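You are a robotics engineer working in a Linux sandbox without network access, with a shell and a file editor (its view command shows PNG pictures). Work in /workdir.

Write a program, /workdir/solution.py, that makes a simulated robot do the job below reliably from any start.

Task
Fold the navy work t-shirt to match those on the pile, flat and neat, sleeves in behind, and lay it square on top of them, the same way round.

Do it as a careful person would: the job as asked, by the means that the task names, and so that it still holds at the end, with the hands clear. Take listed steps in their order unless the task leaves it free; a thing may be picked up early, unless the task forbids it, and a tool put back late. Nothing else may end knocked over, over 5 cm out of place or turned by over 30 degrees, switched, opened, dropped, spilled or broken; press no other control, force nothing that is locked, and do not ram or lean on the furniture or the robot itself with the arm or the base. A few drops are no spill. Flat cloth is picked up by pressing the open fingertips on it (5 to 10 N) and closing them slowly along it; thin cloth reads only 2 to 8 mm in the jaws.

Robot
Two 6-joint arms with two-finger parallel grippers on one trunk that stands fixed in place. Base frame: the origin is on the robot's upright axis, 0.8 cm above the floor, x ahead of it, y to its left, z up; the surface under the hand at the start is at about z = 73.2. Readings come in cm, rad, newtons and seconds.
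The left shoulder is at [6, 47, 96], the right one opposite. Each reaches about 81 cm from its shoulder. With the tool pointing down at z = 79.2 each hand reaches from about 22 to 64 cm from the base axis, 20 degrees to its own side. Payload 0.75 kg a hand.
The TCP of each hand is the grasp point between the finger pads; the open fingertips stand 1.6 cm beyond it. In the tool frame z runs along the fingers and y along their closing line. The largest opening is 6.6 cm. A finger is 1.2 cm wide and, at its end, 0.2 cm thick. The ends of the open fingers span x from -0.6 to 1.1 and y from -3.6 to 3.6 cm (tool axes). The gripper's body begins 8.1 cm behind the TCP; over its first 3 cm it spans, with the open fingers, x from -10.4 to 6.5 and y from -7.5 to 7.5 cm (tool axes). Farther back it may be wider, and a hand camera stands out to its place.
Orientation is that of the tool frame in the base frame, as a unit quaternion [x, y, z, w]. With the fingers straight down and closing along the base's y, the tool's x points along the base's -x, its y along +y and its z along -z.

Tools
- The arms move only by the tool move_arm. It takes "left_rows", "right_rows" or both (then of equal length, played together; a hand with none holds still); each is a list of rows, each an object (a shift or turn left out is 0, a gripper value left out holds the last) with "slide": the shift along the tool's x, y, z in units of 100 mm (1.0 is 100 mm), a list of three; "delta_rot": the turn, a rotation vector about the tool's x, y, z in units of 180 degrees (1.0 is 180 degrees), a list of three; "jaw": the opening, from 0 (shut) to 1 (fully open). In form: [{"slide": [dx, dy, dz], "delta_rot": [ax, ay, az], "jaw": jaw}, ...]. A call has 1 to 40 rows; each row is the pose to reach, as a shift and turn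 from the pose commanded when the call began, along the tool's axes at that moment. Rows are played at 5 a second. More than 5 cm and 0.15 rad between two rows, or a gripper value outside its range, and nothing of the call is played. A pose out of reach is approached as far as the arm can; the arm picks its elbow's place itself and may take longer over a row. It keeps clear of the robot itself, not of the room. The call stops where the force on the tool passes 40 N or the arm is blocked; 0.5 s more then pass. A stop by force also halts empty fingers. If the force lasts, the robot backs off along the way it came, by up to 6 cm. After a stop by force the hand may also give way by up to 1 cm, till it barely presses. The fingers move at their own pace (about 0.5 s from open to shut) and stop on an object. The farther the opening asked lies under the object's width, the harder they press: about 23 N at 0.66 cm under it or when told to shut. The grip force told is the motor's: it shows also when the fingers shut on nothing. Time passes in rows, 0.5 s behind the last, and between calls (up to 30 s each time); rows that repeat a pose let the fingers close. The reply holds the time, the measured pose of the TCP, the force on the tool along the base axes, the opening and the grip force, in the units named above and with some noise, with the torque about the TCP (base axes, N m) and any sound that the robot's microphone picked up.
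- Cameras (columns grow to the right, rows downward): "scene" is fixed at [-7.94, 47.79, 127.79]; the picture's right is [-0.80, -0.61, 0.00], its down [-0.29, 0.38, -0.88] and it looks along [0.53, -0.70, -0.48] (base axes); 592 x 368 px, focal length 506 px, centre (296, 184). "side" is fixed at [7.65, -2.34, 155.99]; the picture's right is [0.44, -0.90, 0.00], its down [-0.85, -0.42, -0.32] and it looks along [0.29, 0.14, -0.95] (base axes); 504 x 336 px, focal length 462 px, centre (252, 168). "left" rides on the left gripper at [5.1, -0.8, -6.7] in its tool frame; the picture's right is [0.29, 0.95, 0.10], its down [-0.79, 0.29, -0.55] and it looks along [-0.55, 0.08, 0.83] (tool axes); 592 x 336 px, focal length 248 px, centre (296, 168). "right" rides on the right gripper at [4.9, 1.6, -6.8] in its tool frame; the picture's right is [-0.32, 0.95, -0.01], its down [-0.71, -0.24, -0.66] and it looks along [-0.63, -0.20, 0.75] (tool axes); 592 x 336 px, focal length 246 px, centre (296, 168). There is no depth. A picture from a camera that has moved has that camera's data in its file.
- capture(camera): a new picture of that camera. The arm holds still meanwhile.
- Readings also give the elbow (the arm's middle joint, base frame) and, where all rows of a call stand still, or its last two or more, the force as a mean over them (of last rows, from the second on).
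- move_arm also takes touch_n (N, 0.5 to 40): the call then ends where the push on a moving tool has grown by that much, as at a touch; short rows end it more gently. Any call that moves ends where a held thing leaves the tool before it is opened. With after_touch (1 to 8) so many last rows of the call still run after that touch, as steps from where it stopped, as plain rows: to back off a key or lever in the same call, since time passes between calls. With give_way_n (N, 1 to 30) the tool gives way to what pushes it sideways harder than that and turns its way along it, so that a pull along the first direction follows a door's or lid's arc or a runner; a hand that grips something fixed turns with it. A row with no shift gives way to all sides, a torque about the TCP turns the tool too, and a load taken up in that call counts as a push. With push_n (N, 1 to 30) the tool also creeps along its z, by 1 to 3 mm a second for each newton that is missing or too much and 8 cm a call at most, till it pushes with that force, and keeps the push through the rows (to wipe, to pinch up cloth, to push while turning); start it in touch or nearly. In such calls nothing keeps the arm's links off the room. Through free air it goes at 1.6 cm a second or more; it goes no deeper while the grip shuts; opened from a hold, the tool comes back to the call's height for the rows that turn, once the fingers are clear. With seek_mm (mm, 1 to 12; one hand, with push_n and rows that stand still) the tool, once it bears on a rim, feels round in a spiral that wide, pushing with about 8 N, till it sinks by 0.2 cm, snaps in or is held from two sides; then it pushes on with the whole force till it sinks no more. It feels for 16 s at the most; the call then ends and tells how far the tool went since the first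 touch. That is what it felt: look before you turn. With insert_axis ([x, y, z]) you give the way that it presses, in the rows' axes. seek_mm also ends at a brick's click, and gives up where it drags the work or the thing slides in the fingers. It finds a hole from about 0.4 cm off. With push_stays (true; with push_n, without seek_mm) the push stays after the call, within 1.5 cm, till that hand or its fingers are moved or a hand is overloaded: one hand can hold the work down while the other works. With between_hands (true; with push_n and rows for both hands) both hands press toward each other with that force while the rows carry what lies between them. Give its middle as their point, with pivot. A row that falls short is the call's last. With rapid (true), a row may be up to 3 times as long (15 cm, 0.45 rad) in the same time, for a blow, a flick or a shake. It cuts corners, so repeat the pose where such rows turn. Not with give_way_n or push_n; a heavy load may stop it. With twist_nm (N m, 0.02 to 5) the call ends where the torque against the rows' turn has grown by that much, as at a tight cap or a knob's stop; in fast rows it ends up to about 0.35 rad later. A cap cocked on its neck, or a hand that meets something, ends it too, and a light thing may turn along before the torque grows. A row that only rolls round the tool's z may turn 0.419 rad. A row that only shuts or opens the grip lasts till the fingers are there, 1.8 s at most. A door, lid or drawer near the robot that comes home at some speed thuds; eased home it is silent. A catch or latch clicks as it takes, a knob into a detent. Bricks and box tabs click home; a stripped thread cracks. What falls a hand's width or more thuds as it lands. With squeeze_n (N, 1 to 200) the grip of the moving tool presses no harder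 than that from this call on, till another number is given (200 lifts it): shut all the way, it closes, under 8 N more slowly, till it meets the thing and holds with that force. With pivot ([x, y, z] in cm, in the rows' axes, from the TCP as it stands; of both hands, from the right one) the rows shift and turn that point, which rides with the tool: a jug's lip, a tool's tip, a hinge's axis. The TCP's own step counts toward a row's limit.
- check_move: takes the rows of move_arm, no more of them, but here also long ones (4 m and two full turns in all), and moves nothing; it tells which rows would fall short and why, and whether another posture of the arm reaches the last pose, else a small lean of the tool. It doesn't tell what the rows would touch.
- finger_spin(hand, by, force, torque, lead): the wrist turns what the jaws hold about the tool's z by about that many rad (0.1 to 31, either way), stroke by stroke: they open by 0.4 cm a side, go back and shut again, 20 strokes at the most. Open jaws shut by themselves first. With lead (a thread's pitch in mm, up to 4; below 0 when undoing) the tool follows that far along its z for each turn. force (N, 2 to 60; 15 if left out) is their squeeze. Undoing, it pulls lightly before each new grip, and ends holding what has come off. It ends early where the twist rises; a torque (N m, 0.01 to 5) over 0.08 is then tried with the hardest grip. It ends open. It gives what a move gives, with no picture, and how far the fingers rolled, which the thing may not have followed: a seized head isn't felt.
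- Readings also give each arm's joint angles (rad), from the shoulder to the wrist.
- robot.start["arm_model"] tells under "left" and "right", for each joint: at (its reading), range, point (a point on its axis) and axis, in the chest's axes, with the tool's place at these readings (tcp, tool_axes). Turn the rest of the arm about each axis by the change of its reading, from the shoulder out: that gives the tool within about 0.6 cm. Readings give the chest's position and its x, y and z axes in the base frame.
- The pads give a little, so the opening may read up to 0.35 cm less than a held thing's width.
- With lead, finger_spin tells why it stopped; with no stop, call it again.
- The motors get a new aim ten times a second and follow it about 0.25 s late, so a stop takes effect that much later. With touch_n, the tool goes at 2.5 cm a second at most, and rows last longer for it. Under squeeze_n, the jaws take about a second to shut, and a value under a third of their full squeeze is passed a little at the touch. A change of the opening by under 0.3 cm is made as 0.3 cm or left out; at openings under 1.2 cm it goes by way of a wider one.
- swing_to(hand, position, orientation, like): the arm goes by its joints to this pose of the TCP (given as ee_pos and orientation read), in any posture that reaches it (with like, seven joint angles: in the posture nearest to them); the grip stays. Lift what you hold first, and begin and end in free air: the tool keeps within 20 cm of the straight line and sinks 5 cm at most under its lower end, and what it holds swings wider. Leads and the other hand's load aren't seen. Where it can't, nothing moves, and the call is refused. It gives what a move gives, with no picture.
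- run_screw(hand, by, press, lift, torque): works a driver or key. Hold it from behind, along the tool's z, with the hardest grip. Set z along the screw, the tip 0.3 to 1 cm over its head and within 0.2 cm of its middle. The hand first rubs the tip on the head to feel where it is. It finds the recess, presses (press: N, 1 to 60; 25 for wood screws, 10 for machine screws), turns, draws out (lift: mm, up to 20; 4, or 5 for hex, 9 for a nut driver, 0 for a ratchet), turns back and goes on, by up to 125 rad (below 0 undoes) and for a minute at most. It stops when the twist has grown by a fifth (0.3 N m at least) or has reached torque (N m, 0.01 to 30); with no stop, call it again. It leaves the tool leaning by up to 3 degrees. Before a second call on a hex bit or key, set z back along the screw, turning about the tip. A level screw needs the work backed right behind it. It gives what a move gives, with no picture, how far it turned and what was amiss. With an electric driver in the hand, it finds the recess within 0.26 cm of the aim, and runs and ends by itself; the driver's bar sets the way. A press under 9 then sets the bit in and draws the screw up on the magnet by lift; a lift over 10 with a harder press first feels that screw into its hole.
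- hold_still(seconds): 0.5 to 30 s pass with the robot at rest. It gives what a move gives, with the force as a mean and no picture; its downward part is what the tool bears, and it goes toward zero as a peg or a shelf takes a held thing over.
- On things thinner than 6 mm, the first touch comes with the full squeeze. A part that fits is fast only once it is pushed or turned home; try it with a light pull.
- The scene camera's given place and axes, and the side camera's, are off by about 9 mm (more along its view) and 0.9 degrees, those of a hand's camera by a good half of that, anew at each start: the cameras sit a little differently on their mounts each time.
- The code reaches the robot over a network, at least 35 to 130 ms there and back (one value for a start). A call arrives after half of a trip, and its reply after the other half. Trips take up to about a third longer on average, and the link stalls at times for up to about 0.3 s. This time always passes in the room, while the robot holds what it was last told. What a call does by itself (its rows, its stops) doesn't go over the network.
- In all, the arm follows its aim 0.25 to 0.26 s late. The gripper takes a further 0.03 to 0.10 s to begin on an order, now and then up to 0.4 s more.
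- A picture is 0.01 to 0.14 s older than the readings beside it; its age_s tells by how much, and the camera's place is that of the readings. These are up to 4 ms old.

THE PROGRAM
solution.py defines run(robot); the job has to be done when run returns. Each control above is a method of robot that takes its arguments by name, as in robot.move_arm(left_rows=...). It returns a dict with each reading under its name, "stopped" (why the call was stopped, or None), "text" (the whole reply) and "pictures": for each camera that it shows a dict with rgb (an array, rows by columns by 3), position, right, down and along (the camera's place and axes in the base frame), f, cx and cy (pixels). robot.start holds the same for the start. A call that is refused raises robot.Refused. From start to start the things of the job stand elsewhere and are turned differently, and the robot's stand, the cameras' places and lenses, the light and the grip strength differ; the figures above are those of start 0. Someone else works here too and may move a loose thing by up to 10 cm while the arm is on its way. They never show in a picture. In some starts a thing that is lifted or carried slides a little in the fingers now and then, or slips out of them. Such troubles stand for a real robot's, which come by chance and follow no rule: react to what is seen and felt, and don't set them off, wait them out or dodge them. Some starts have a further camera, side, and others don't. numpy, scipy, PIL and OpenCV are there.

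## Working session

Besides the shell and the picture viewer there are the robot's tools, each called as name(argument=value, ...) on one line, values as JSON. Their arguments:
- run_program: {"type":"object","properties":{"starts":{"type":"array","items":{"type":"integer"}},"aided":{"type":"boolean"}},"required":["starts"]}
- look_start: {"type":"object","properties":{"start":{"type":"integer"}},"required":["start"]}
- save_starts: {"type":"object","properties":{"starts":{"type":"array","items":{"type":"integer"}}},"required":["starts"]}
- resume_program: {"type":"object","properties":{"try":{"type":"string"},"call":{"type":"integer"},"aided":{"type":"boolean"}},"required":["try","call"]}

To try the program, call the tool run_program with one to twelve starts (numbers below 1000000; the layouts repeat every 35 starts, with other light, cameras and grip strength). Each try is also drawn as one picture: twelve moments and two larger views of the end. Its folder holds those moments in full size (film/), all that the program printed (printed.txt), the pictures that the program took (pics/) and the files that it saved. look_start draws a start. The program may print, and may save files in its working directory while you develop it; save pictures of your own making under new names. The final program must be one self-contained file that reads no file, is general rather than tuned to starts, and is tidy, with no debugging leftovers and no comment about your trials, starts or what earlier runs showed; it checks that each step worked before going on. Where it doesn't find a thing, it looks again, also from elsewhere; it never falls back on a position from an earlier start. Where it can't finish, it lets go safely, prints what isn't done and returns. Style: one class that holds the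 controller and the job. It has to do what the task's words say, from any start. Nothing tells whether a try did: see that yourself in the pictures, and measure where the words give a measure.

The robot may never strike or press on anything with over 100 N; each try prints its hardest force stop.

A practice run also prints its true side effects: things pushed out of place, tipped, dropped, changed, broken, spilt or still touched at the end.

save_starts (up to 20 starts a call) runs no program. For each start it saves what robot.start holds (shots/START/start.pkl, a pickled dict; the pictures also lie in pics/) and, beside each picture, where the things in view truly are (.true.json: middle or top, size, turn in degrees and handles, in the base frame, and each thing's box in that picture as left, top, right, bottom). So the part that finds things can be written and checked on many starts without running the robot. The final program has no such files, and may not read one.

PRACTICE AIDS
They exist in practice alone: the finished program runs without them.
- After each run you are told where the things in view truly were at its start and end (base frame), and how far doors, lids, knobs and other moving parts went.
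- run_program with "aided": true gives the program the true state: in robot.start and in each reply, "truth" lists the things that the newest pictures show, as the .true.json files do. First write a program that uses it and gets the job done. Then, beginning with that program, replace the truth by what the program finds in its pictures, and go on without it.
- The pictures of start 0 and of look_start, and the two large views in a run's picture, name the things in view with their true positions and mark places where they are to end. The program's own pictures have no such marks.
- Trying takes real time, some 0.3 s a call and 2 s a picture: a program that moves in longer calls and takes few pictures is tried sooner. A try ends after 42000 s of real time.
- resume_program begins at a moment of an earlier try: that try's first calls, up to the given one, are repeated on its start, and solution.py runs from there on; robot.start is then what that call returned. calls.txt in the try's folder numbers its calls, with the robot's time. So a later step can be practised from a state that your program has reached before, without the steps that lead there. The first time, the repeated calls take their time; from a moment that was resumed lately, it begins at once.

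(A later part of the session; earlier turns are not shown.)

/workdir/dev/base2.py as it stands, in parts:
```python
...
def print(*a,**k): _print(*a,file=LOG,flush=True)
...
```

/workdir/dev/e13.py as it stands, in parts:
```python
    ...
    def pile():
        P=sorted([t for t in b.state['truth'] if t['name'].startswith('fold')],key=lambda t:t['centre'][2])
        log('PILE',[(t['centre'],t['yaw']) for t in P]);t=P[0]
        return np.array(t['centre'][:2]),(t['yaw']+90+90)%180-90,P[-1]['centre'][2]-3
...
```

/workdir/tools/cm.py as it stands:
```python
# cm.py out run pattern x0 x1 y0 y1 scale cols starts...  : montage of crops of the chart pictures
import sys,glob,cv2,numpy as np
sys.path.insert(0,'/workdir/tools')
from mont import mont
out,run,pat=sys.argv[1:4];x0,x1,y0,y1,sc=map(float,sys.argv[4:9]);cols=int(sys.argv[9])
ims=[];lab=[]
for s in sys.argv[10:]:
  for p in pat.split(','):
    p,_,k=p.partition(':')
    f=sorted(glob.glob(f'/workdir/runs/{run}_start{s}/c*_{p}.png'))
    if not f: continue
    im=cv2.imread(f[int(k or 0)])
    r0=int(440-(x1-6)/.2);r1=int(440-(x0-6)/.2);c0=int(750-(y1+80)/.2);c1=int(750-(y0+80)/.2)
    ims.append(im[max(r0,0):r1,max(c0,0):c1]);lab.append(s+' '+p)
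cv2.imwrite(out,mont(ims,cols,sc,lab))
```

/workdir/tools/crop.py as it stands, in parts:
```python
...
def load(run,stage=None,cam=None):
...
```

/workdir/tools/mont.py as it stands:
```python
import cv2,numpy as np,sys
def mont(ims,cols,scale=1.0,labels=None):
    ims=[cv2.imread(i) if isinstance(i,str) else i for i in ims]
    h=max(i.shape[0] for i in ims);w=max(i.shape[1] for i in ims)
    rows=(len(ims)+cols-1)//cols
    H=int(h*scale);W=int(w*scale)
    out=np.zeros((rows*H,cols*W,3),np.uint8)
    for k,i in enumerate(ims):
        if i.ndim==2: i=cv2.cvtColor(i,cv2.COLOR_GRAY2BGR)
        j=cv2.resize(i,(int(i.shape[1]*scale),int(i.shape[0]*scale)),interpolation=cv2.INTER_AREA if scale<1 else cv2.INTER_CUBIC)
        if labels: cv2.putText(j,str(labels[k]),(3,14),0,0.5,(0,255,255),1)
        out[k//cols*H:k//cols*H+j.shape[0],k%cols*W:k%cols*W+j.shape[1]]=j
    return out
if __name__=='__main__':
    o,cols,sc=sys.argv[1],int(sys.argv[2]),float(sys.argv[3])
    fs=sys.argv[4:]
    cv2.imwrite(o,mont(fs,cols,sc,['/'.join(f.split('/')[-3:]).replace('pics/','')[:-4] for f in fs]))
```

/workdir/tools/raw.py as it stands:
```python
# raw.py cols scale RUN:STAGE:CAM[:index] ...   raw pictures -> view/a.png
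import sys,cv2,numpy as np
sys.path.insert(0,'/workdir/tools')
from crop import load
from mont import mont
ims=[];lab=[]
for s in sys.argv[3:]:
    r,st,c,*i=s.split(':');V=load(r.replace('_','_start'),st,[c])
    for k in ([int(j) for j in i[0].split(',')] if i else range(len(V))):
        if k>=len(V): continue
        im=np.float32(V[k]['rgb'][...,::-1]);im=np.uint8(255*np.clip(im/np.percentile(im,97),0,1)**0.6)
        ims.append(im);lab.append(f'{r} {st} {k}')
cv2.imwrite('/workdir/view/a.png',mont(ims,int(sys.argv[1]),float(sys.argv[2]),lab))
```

View /workdir/view/a.png

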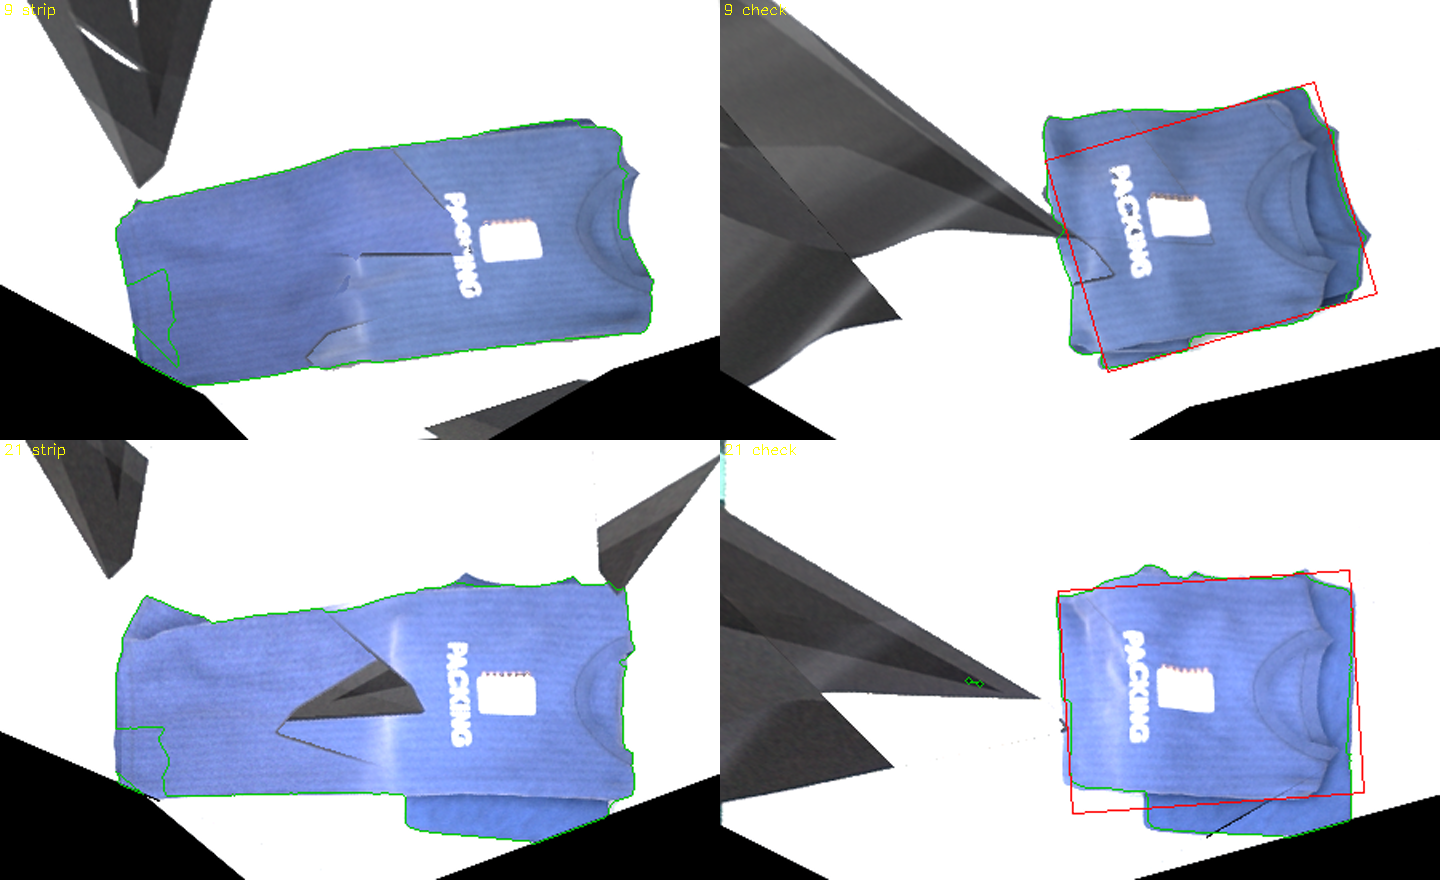

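```bash
cd /workdir && python3 tools/raw.py 3 1.0 024_9:strip:side 024_9:stack:side 024_9:stack:scene 024_9:check:right 024_9:return:right 024_9:return:side 024_9:return:scene 024_21:stack:scene; sed -n '/=== strip/,/=== return/p' runs/024_start9/log.txt | cut -c1-260
```

```text
=== strip t=146.8 real=1803 #94
[ 1806 t=151.2 #95] | l [34.6 17.6 35.2] e=[-0.2 0.1 -0.8] ln=5 F=[-4 3 -3] w=6.55 | r [ 39.1 -29.1 35.2] e=[-0.1 -0.3 -0.8] ln=10 F=[-5 -3 -3] w=6.55
truth centre=[42.6,-10.6,76.7] corners=[[58.4,-36.8,78.2],[51.2,23.4,74.0],[25.9,22.3,74.1],[33.5,-40.9,78.9]] top_z=80.0 own_corners=[[49.0,24.7,73.4],[33.6,21.9,73.4],[48.2,-29.8,78.0],[38.0,-26.2,77.2]] lies_open=0.5 neck=[46.0,-39.1,77.3] pile [45.4, -22.0
strip [20.66 -1.26] ahead 3.0 near -14.7 far 12.4 hem -29.8 collar 38.0 hem sides -15.7 11.5
=== stack t=151.2 real=1807 #98
[ 1808 t=153.9 #99] | r [53.1 -7.6 20.8] e=[-0.3 -0.5 -1.2] ln=18 F=[-5 -6 -2] w=6.55
[ 1812 t=156.6 #100] | l [32.5 -8.5 4.6] e=[-0.3 0.7 -1.2] ln=19 F=[-4 10 2] w=6.55 | r [52.7 -7.4 4.4] e=[-0.7 -0.3 -1.3] ln=9 F=[-7 -6 2] w=6.55
[ 1832 t=157.8 #101] | l [33. -9.5 4.5] e=[-0. 0.2 0.5] ln=19 F=[-4 8 13] w=6.52 | r [53.5 -6.8 4.2] e=[-0.4 0.1 0.4] ln=9 F=[-9 -8 15] w=6.59
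[ 1885 t=160.6 #102] | l [33.2 -9. 5.4] e=[ 0.2 0.6 -1.6] ln=19 F=[-2 7 0] w=0.56 | r [53.1 -7.2 4.3] e=[-0.7 -0.4 -2.5] ln=9 F=[1 1 1] w=0.43
PINCH stack 0 {'left': 0.56, 'right': 0.43}
[ 1905 t=161.9 #103] | r [53.5 -7.1 4.4] e=[-0.4 -0.3 -1. ] ln=9 F=[2 2 4] w=6.57
[ 1923 t=163.6 #104] | r [52.5 -7.3 4.6] e=[-0.9 -0.2 -1. ] ln=9 F=[-5 -4 1] w=6.59
[ 1938 t=164.8 #105] | r [53.4 -6.6 4.2] e=[-0.6 0.4 0.4] ln=9 F=[-11 -8 15] w=6.61
[ 2019 t=171.0 #106] | r [53. -7.2 4.4] e=[-1. -0.2 -2.4] ln=9 F=[0 1 0] w=0.68
PINCH stack 1 {'right': 0.68}
[ 2068 t=174.2 #107] | l [ 35.8 -25.1 23.6] e=[ 1. 0.7 -2.4] ln=70 F=[-2 9 0] w=0.52 | r [ 56.5 -23.4 23.1] e=[-0.5 0.3 -2.9] ln=6 F=[ 0 1 -3] w=0.68
truth centre=[45.8,-22.5,85.0] corners=[[63.2,-31.9,77.5],[53.5,0.2,73.7],[27.4,-7.8,75.7],[37.1,-39.6,79.1]] top_z=99.0 own_corners=[[49.7,-0.2,73.4],[36.6,-6.1,75.5],[51.3,-27.4,77.7],[41.9,-24.5,77.2]] lies_open=0.29 neck=[49.9,-36.7,77.3] pile [47.9, -23.0
[ 2122 t=177.7 #110] | l [33.2 -5.3 5.4] e=[ 0.3 0.5 -1.1] ln=2 F=[-2 7 1] w=0.5 | r [54.8 -4.2 5.7] e=[-0.2 -0.6 -0.8] ln=18 F=[-1 -1 5] w=0.74
[ 2196 t=184.3 #112] | l [32.3 -4.3 11.5] e=[-0.1 0.8 -3. ] ln=2 F=[ 0 0 -3] w=3.01 | r [54.2 -3.5 11.3] e=[-0.3 -0.7 -3.2] ln=22 F=[ 4 2 -2] w=2.93
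=== check t=184.3 real=2196 #112
[ 2200 t=186.9 #113] | l [30.2 30. 29.2] e=[ 0.2 0. -0.8] ln=0 F=[ 3 -2 1] w=3.01
[ 2201 t=189.3 #114] | r [ 36.7 -21.5 34.5] e=[ 0.2 0.2 -1.5] ln=5 F=[1 1 0] w=6.61
[ 2202 t=190.9 #116] | r [ 39.7 -31.5 34.9] e=[ 0.3 0.2 -1.1] ln=10 F=[4 2 2] w=6.61
truth centre=[45.1,-14.5,78.3] corners=[[62.3,-29.5,77.4],[55.1,0.2,73.4],[27.9,-6.9,75.8],[34.8,-34.2,78.6]] top_z=81.4 own_corners=[[49.7,-0.3,73.4],[36.7,-6.3,74.5],[50.7,-24.2,77.6],[41.0,-21.8,77.2]] lies_open=0.27 neck=[48.6,-33.5,77.3] pile [47.9, -23.0
=== return t=190.9 real=2203 #117
```

View /workdir/view/a.png

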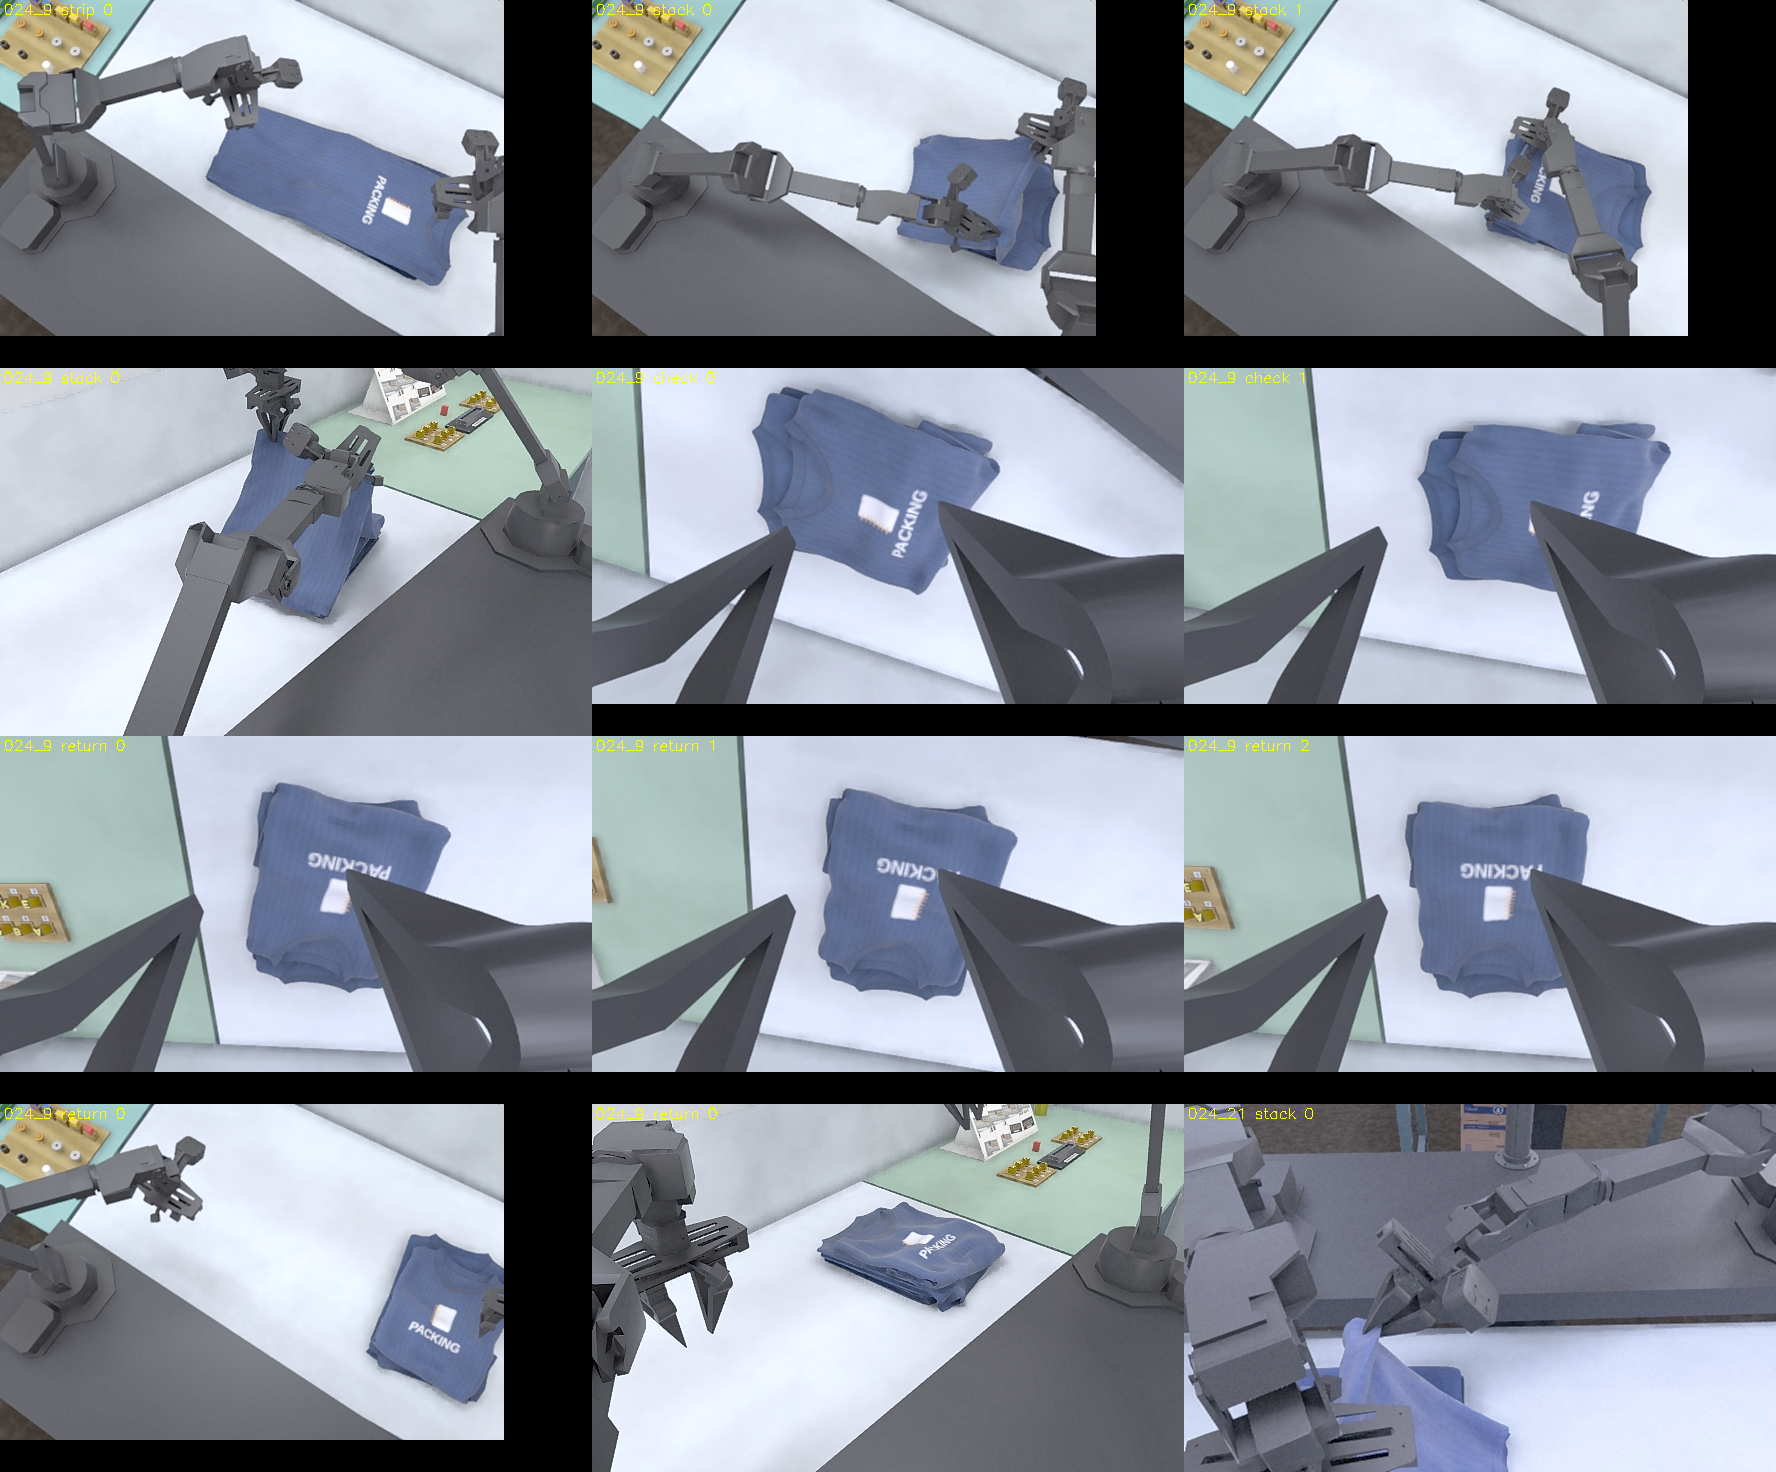

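```bash
cd /workdir && cp -r src old/src_024
python3 tools/raw.py 2 1.5 024_9:spread:left 024_9:spread:right 024_5:spread:left 024_5:spread:right; cp view/a.png view/b.png; python3 tools/cm.py view/a.png 024 spread:0 20 75 -20 40 3 2 5 1; grep -n DOCK old/src_023/*.py | head
```

```text
(no output)
```

View /workdir/view/a.png

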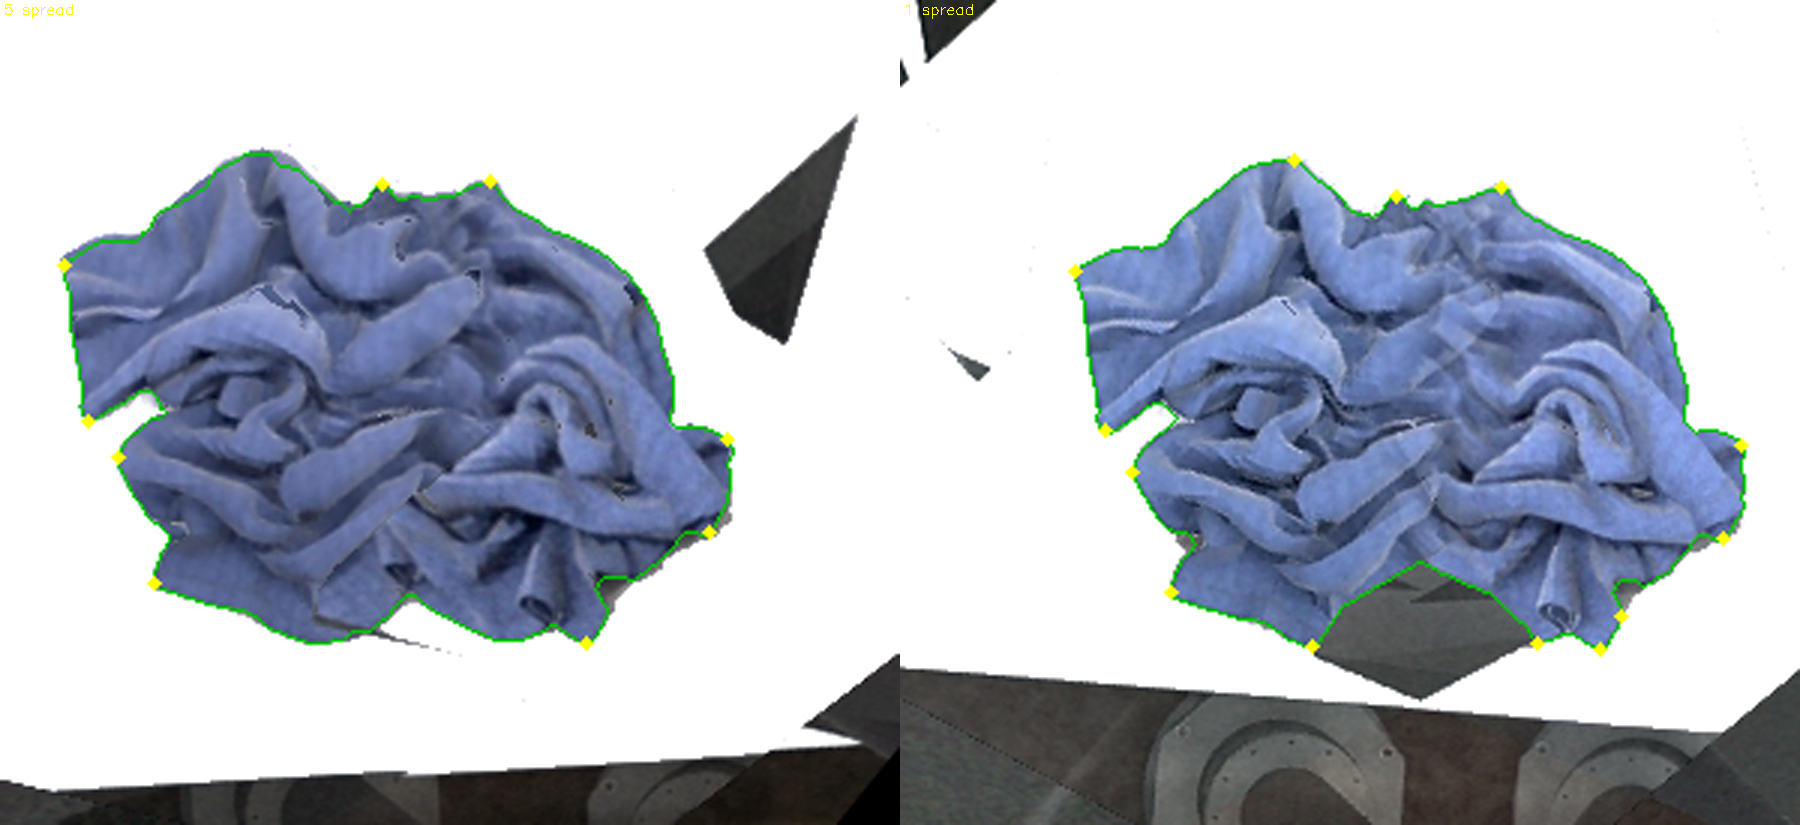

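View /workdir/view/b.png

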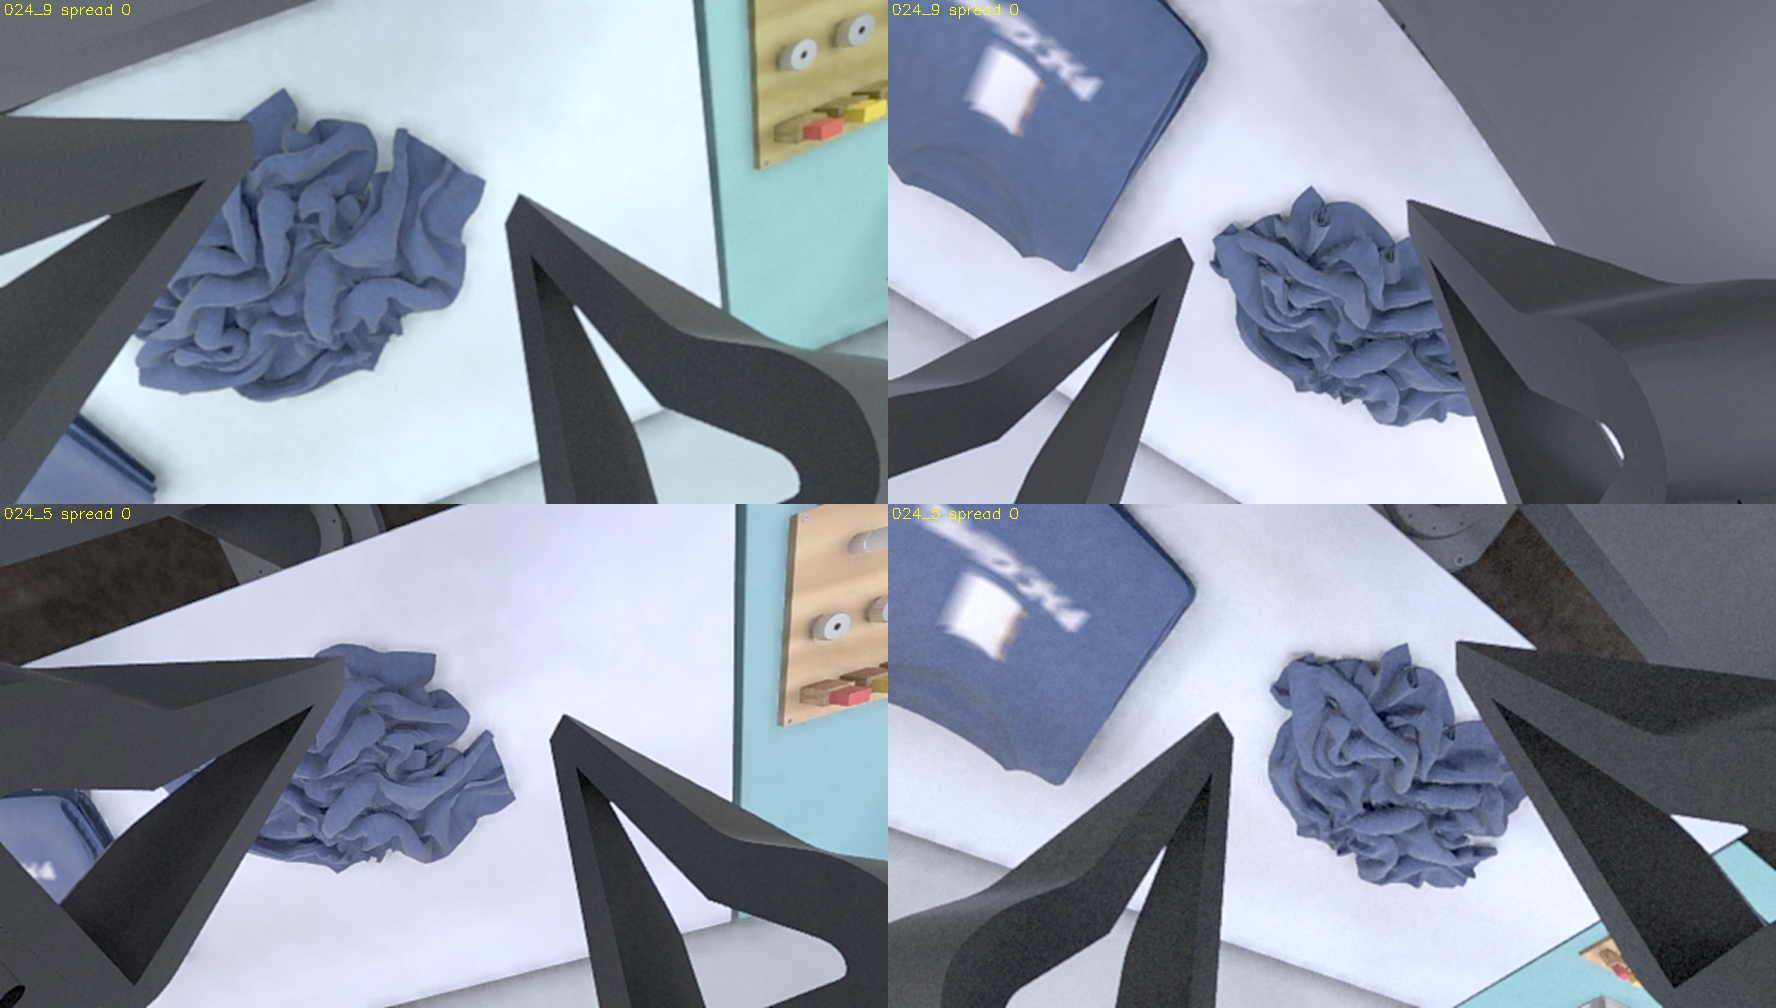

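```bash
cd /workdir && python3 tools/cm.py view/a.png 024 sides:0 18 88 -45 50 0.95 4 5 3 26 9 30 28 21 2 1 7 10 23; grep -n "def fetch_pile" -A32 old/src_023/5_job.py
```

```text
76:    def fetch_pile(self, pin):
77-        """Brings the pile to where both hands reach all of it, while the left hand keeps the shirt in its place."""
78-        self.mark('fetch')  #D
79-        if var('pin', 1):
80-            self.go({'right': [(36, -22, 28)]})
81-            self.press({'left': (pin, -30.)}, level=False)
82-        self.slide_pile(np.array(var('dock', (46.5, -18.5))), var('dyaw', 18.), self.height)
83-        if var('pin', 1):
84-            self.go({'left': [(*pin, 12)]})
85-
86-    def spread(self, views):
87-        """Lifts the shirt by the corners of its hem, and lays it face up with the collar toward the robot."""
88-        self.mark('spread')  #D
89-        close = self.look({h: self.heap + (-8, 14 * SIDE[h]) for h in HANDS})
90-        try:
91-            corners = self.hem_corners(close)
92-        except Setback:
93-            corners = self.hem_corners(views + close)
94-        log('corners', corners); self.truth()  #D
95-        yaw = bearing(corners['left'] - corners['right']) - 90
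96-        self.pinch({h: (offset(corners[h], yaw, max(var('cx', 0.6), 20.3 - corners[h][0]), -0.4 * SIDE[h]), yaw) for h in HANDS}, 0.6)
97-        neck, axis = np.array([max(29., self.edge(0) + 4.5), var('neck', -1.)]), 8.
98-
99-        def both(points, half, twist):
100-            return {h: [(*offset(neck, axis, ahead, half * SIDE[h]), max(z, self.height + 2.5) if h == 'right' else z,
101-                         axis + twist * SIDE[h] * np.clip((70 - z) / 25, 0, 1)) for ahead, z in points] for h in HANDS}
102-
103-        self.carry(both([(5, 35), (0, 70), (-7, 72)], HEM / 2 - 1, 0), hold=2)
104-        self.carry(both([(-3, 69), (13, 58), (25, 48), (8, 31), (34, 3), (37, 1.5)], HEM / 2 - var('slack', 1.), var('twist', 80)), step=3.5)
105-        self.let_go({h: np.array([0.5, 0.5 * SIDE[h]]) for h in HANDS})
106-        return neck, offset(neck, axis, 37, HEM / 2)
107-
108-    def fold_sides(self, neck, corner):
```

View /workdir/view/a.png

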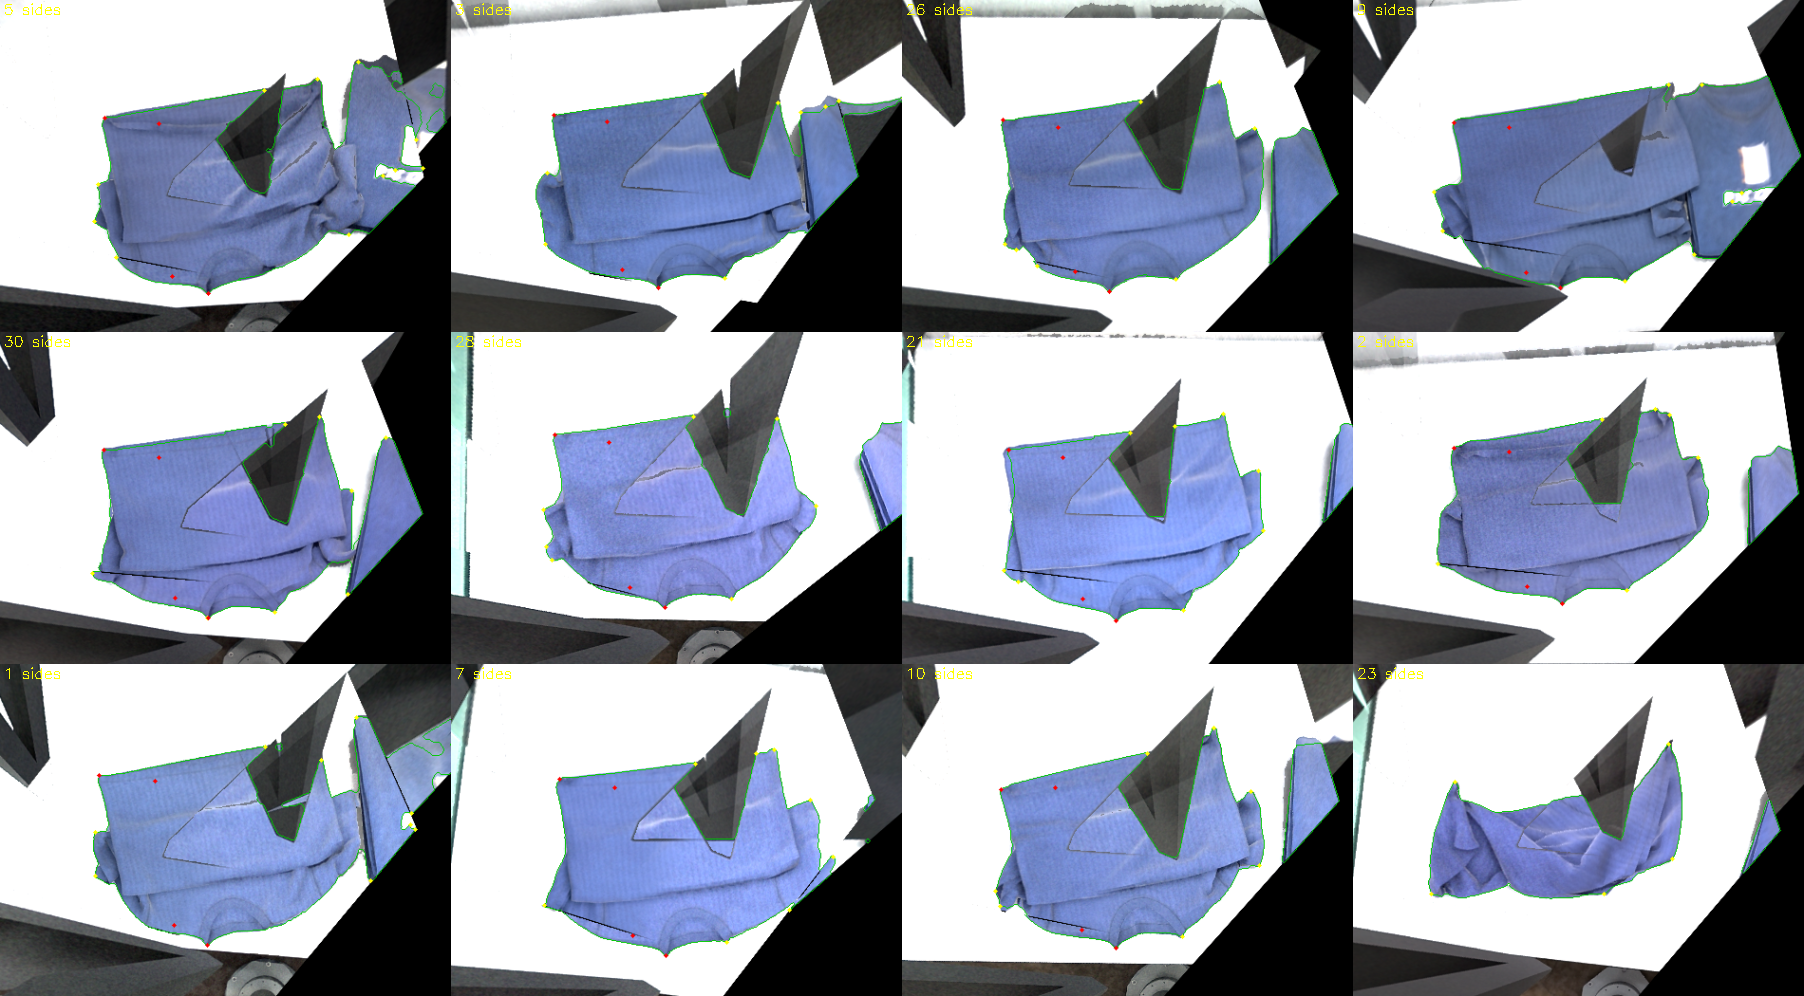

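```bash
cd /workdir && sed -n '/=== spread/,$p' runs/024_start23/log.txt | cut -c1-330; python3 tools/cm.py view/a.png 024 spread:0 20 75 -40 25 3 2 23; python3 - <<'E'
import pickle
D=pickle.load(open('/tmp/new5.pkl','rb'))
print([j['range'] for j in D['start']['arm_model']['left']['joints']] if 'joints' in D['start']['arm_model']['left'] else D['start']['arm_model']['left'])
E
```

```text
=== spread t=41.1 real=42 #41
[ 43 t=43.5 #42] | l [32.6 13.9 31.1] e=[-0. 0.1 -0.9] ln=10 F=[-3 4 -2] w=6.61 | r [ 33.8 -22.3 31.2] e=[-0.1 -0.3 -0.8] ln=15 F=[-3 -3 -4] w=6.54
corners {'left': array([42.43, 14.24]), 'right': array([ 30.05, -20.12])}
truth centre=[44.5,-7.0,76.3] corners=[[54.8,-20.6,75.8],[53.0,17.5,74.8],[31.4,9.7,75.0],[37.6,-27.3,75.5]] top_z=81.4 own_corners=[[29.7,-19.9,74.8],[31.4,9.7,75.0],[54.3,15.2,75.0],[44.5,-26.0,77.0]] lies_open=0.32 neck=[58.1,-5.0,75.4] pile [46.6, -46.5, 77.5] -18.0
[ 51 t=46.9 #45] | l [42.7 13.8 1.5] e=[-0.2 0.1 -0.5] ln=0 F=[ 0 -1 1] w=3.99 | r [ 30.6 -20.1 1.9] e=[-0.2 -0.2 -0.1] ln=0 F=[0 0 1] w=3.95
[ 73 t=48.1 #46] | l [42.7 13.8 0.2] e=[-0.3 0.2 0.1] ln=0 F=[-5 5 11] w=3.95 | r [ 30.6 -20. 0.2] e=[-0.2 -0.2 0. ] ln=0 F=[-2 -3 10] w=3.92
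[ 106 t=49.8 #47] | l [42.1 14.1 1.1] e=[-0.8 0.5 -2. ] ln=0 F=[ 1 -1 -3] w=0.17 | r [ 30.2 -20.5 1.9] e=[-0.6 -0.7 -1.2] ln=0 F=[ 0 0 -2] w=0.17
PINCH spread 0 {'left': 0.17, 'right': 0.17}
[ 237 t=55.5 #48] | l [19.4 21.1 71.4] e=[ 0.2 -0.4 -0.6] ln=70 F=[3 0 4] w=0.17 | r [ 26. -22.1 71.5] e=[ 0.6 0.4 -0.5] ln=70 F=[2 1 5] w=0.17
[ 440 t=63.9 #49] | l [61.9 27.7 0.5] e=[-0.9 -0. -1. ] ln=4 F=[-6 3 4] w=0.17 | r [ 68. -16.3 4.2] e=[-1. 0.1 -1.7] ln=32 F=[-6 -4 1] w=0.17
[ 490 t=65.8 #50] | l [62.4 28.2 6.6] e=[-0.9 -0. -2.9] ln=6 F=[ 4 -1 -2] w=2.97 | r [ 68.6 -16.9 10. ] e=[-0.9 0. -3.9] ln=34 F=[ 0 0 -1] w=2.97
=== sides t=65.8 real=490 #50
[ 496 t=70.2 #51] | l [46.2 27. 30.2] e=[ 0.1 0. -1.8] ln=5 F=[ 2 -1 -1] w=6.58 | r [27.6 -6.6 31.1] e=[ 0.1 -0.2 -0.9] ln=5 F=[-4 -5 -2] w=6.58
truth centre=[50.0,8.9,76.0] corners=[[70.8,-16.7,76.3],[62.2,29.4,75.7],[39.3,33.4,77.2],[47.3,-17.5,75.6]] top_z=81.1 own_corners=[[69.6,-16.6,76.9],[43.2,3.0,74.8],[48.3,26.3,76.9],[52.1,-5.7,74.7]] lies_open=0.31 neck=[51.8,28.6,74.7] pile [46.6, -46.5, 77.5] -18.0
TROUBLE collar and hem are not both in sight
{'at': [0.37385, 0.20577, 0.0, 1.49994, -0.0007, 1.45665, 0.37036], 'range': [[-3.05433, 3.05433], [-1.81514, 1.22173], [0.0, 0.0], [0.03491, 3.10669], [-3.05433, 3.05433], [-1.8326, 2.19911], [-3.05433, 3.05433]], 'point': [[6.0, 47.0, -4.8], [6.0, 47.0, 0.0], [6.0, 47.0, 0.0], [17.13, 42.63, 28.15], [35.58, 35.39, 25.46], [44.8, 31.78, 24.12], [44.6, 31.86, 13.64]], 'axis': [[0.0, 0.0, -1.0], [0.3652, 0.9309, 0.0], [0.0, 0.0, 0.0], [0.3652, 0.9309, 0.0], [-0.9225, 0.3619, 0.1345], [0.3653, 0.9309, 0.0008], [0.0191, -0.0083, 0.9998]], 'slides': [False, False, False, False, False, False, False], 'tcp': [44.43, 31.94, 4.15], 'tool_axes': [[-0.9998, 0.0027, 0.0183], [0.0029, 1.0, 0.0083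], [-0.0183, 0.0083, -0.9998]]}
```

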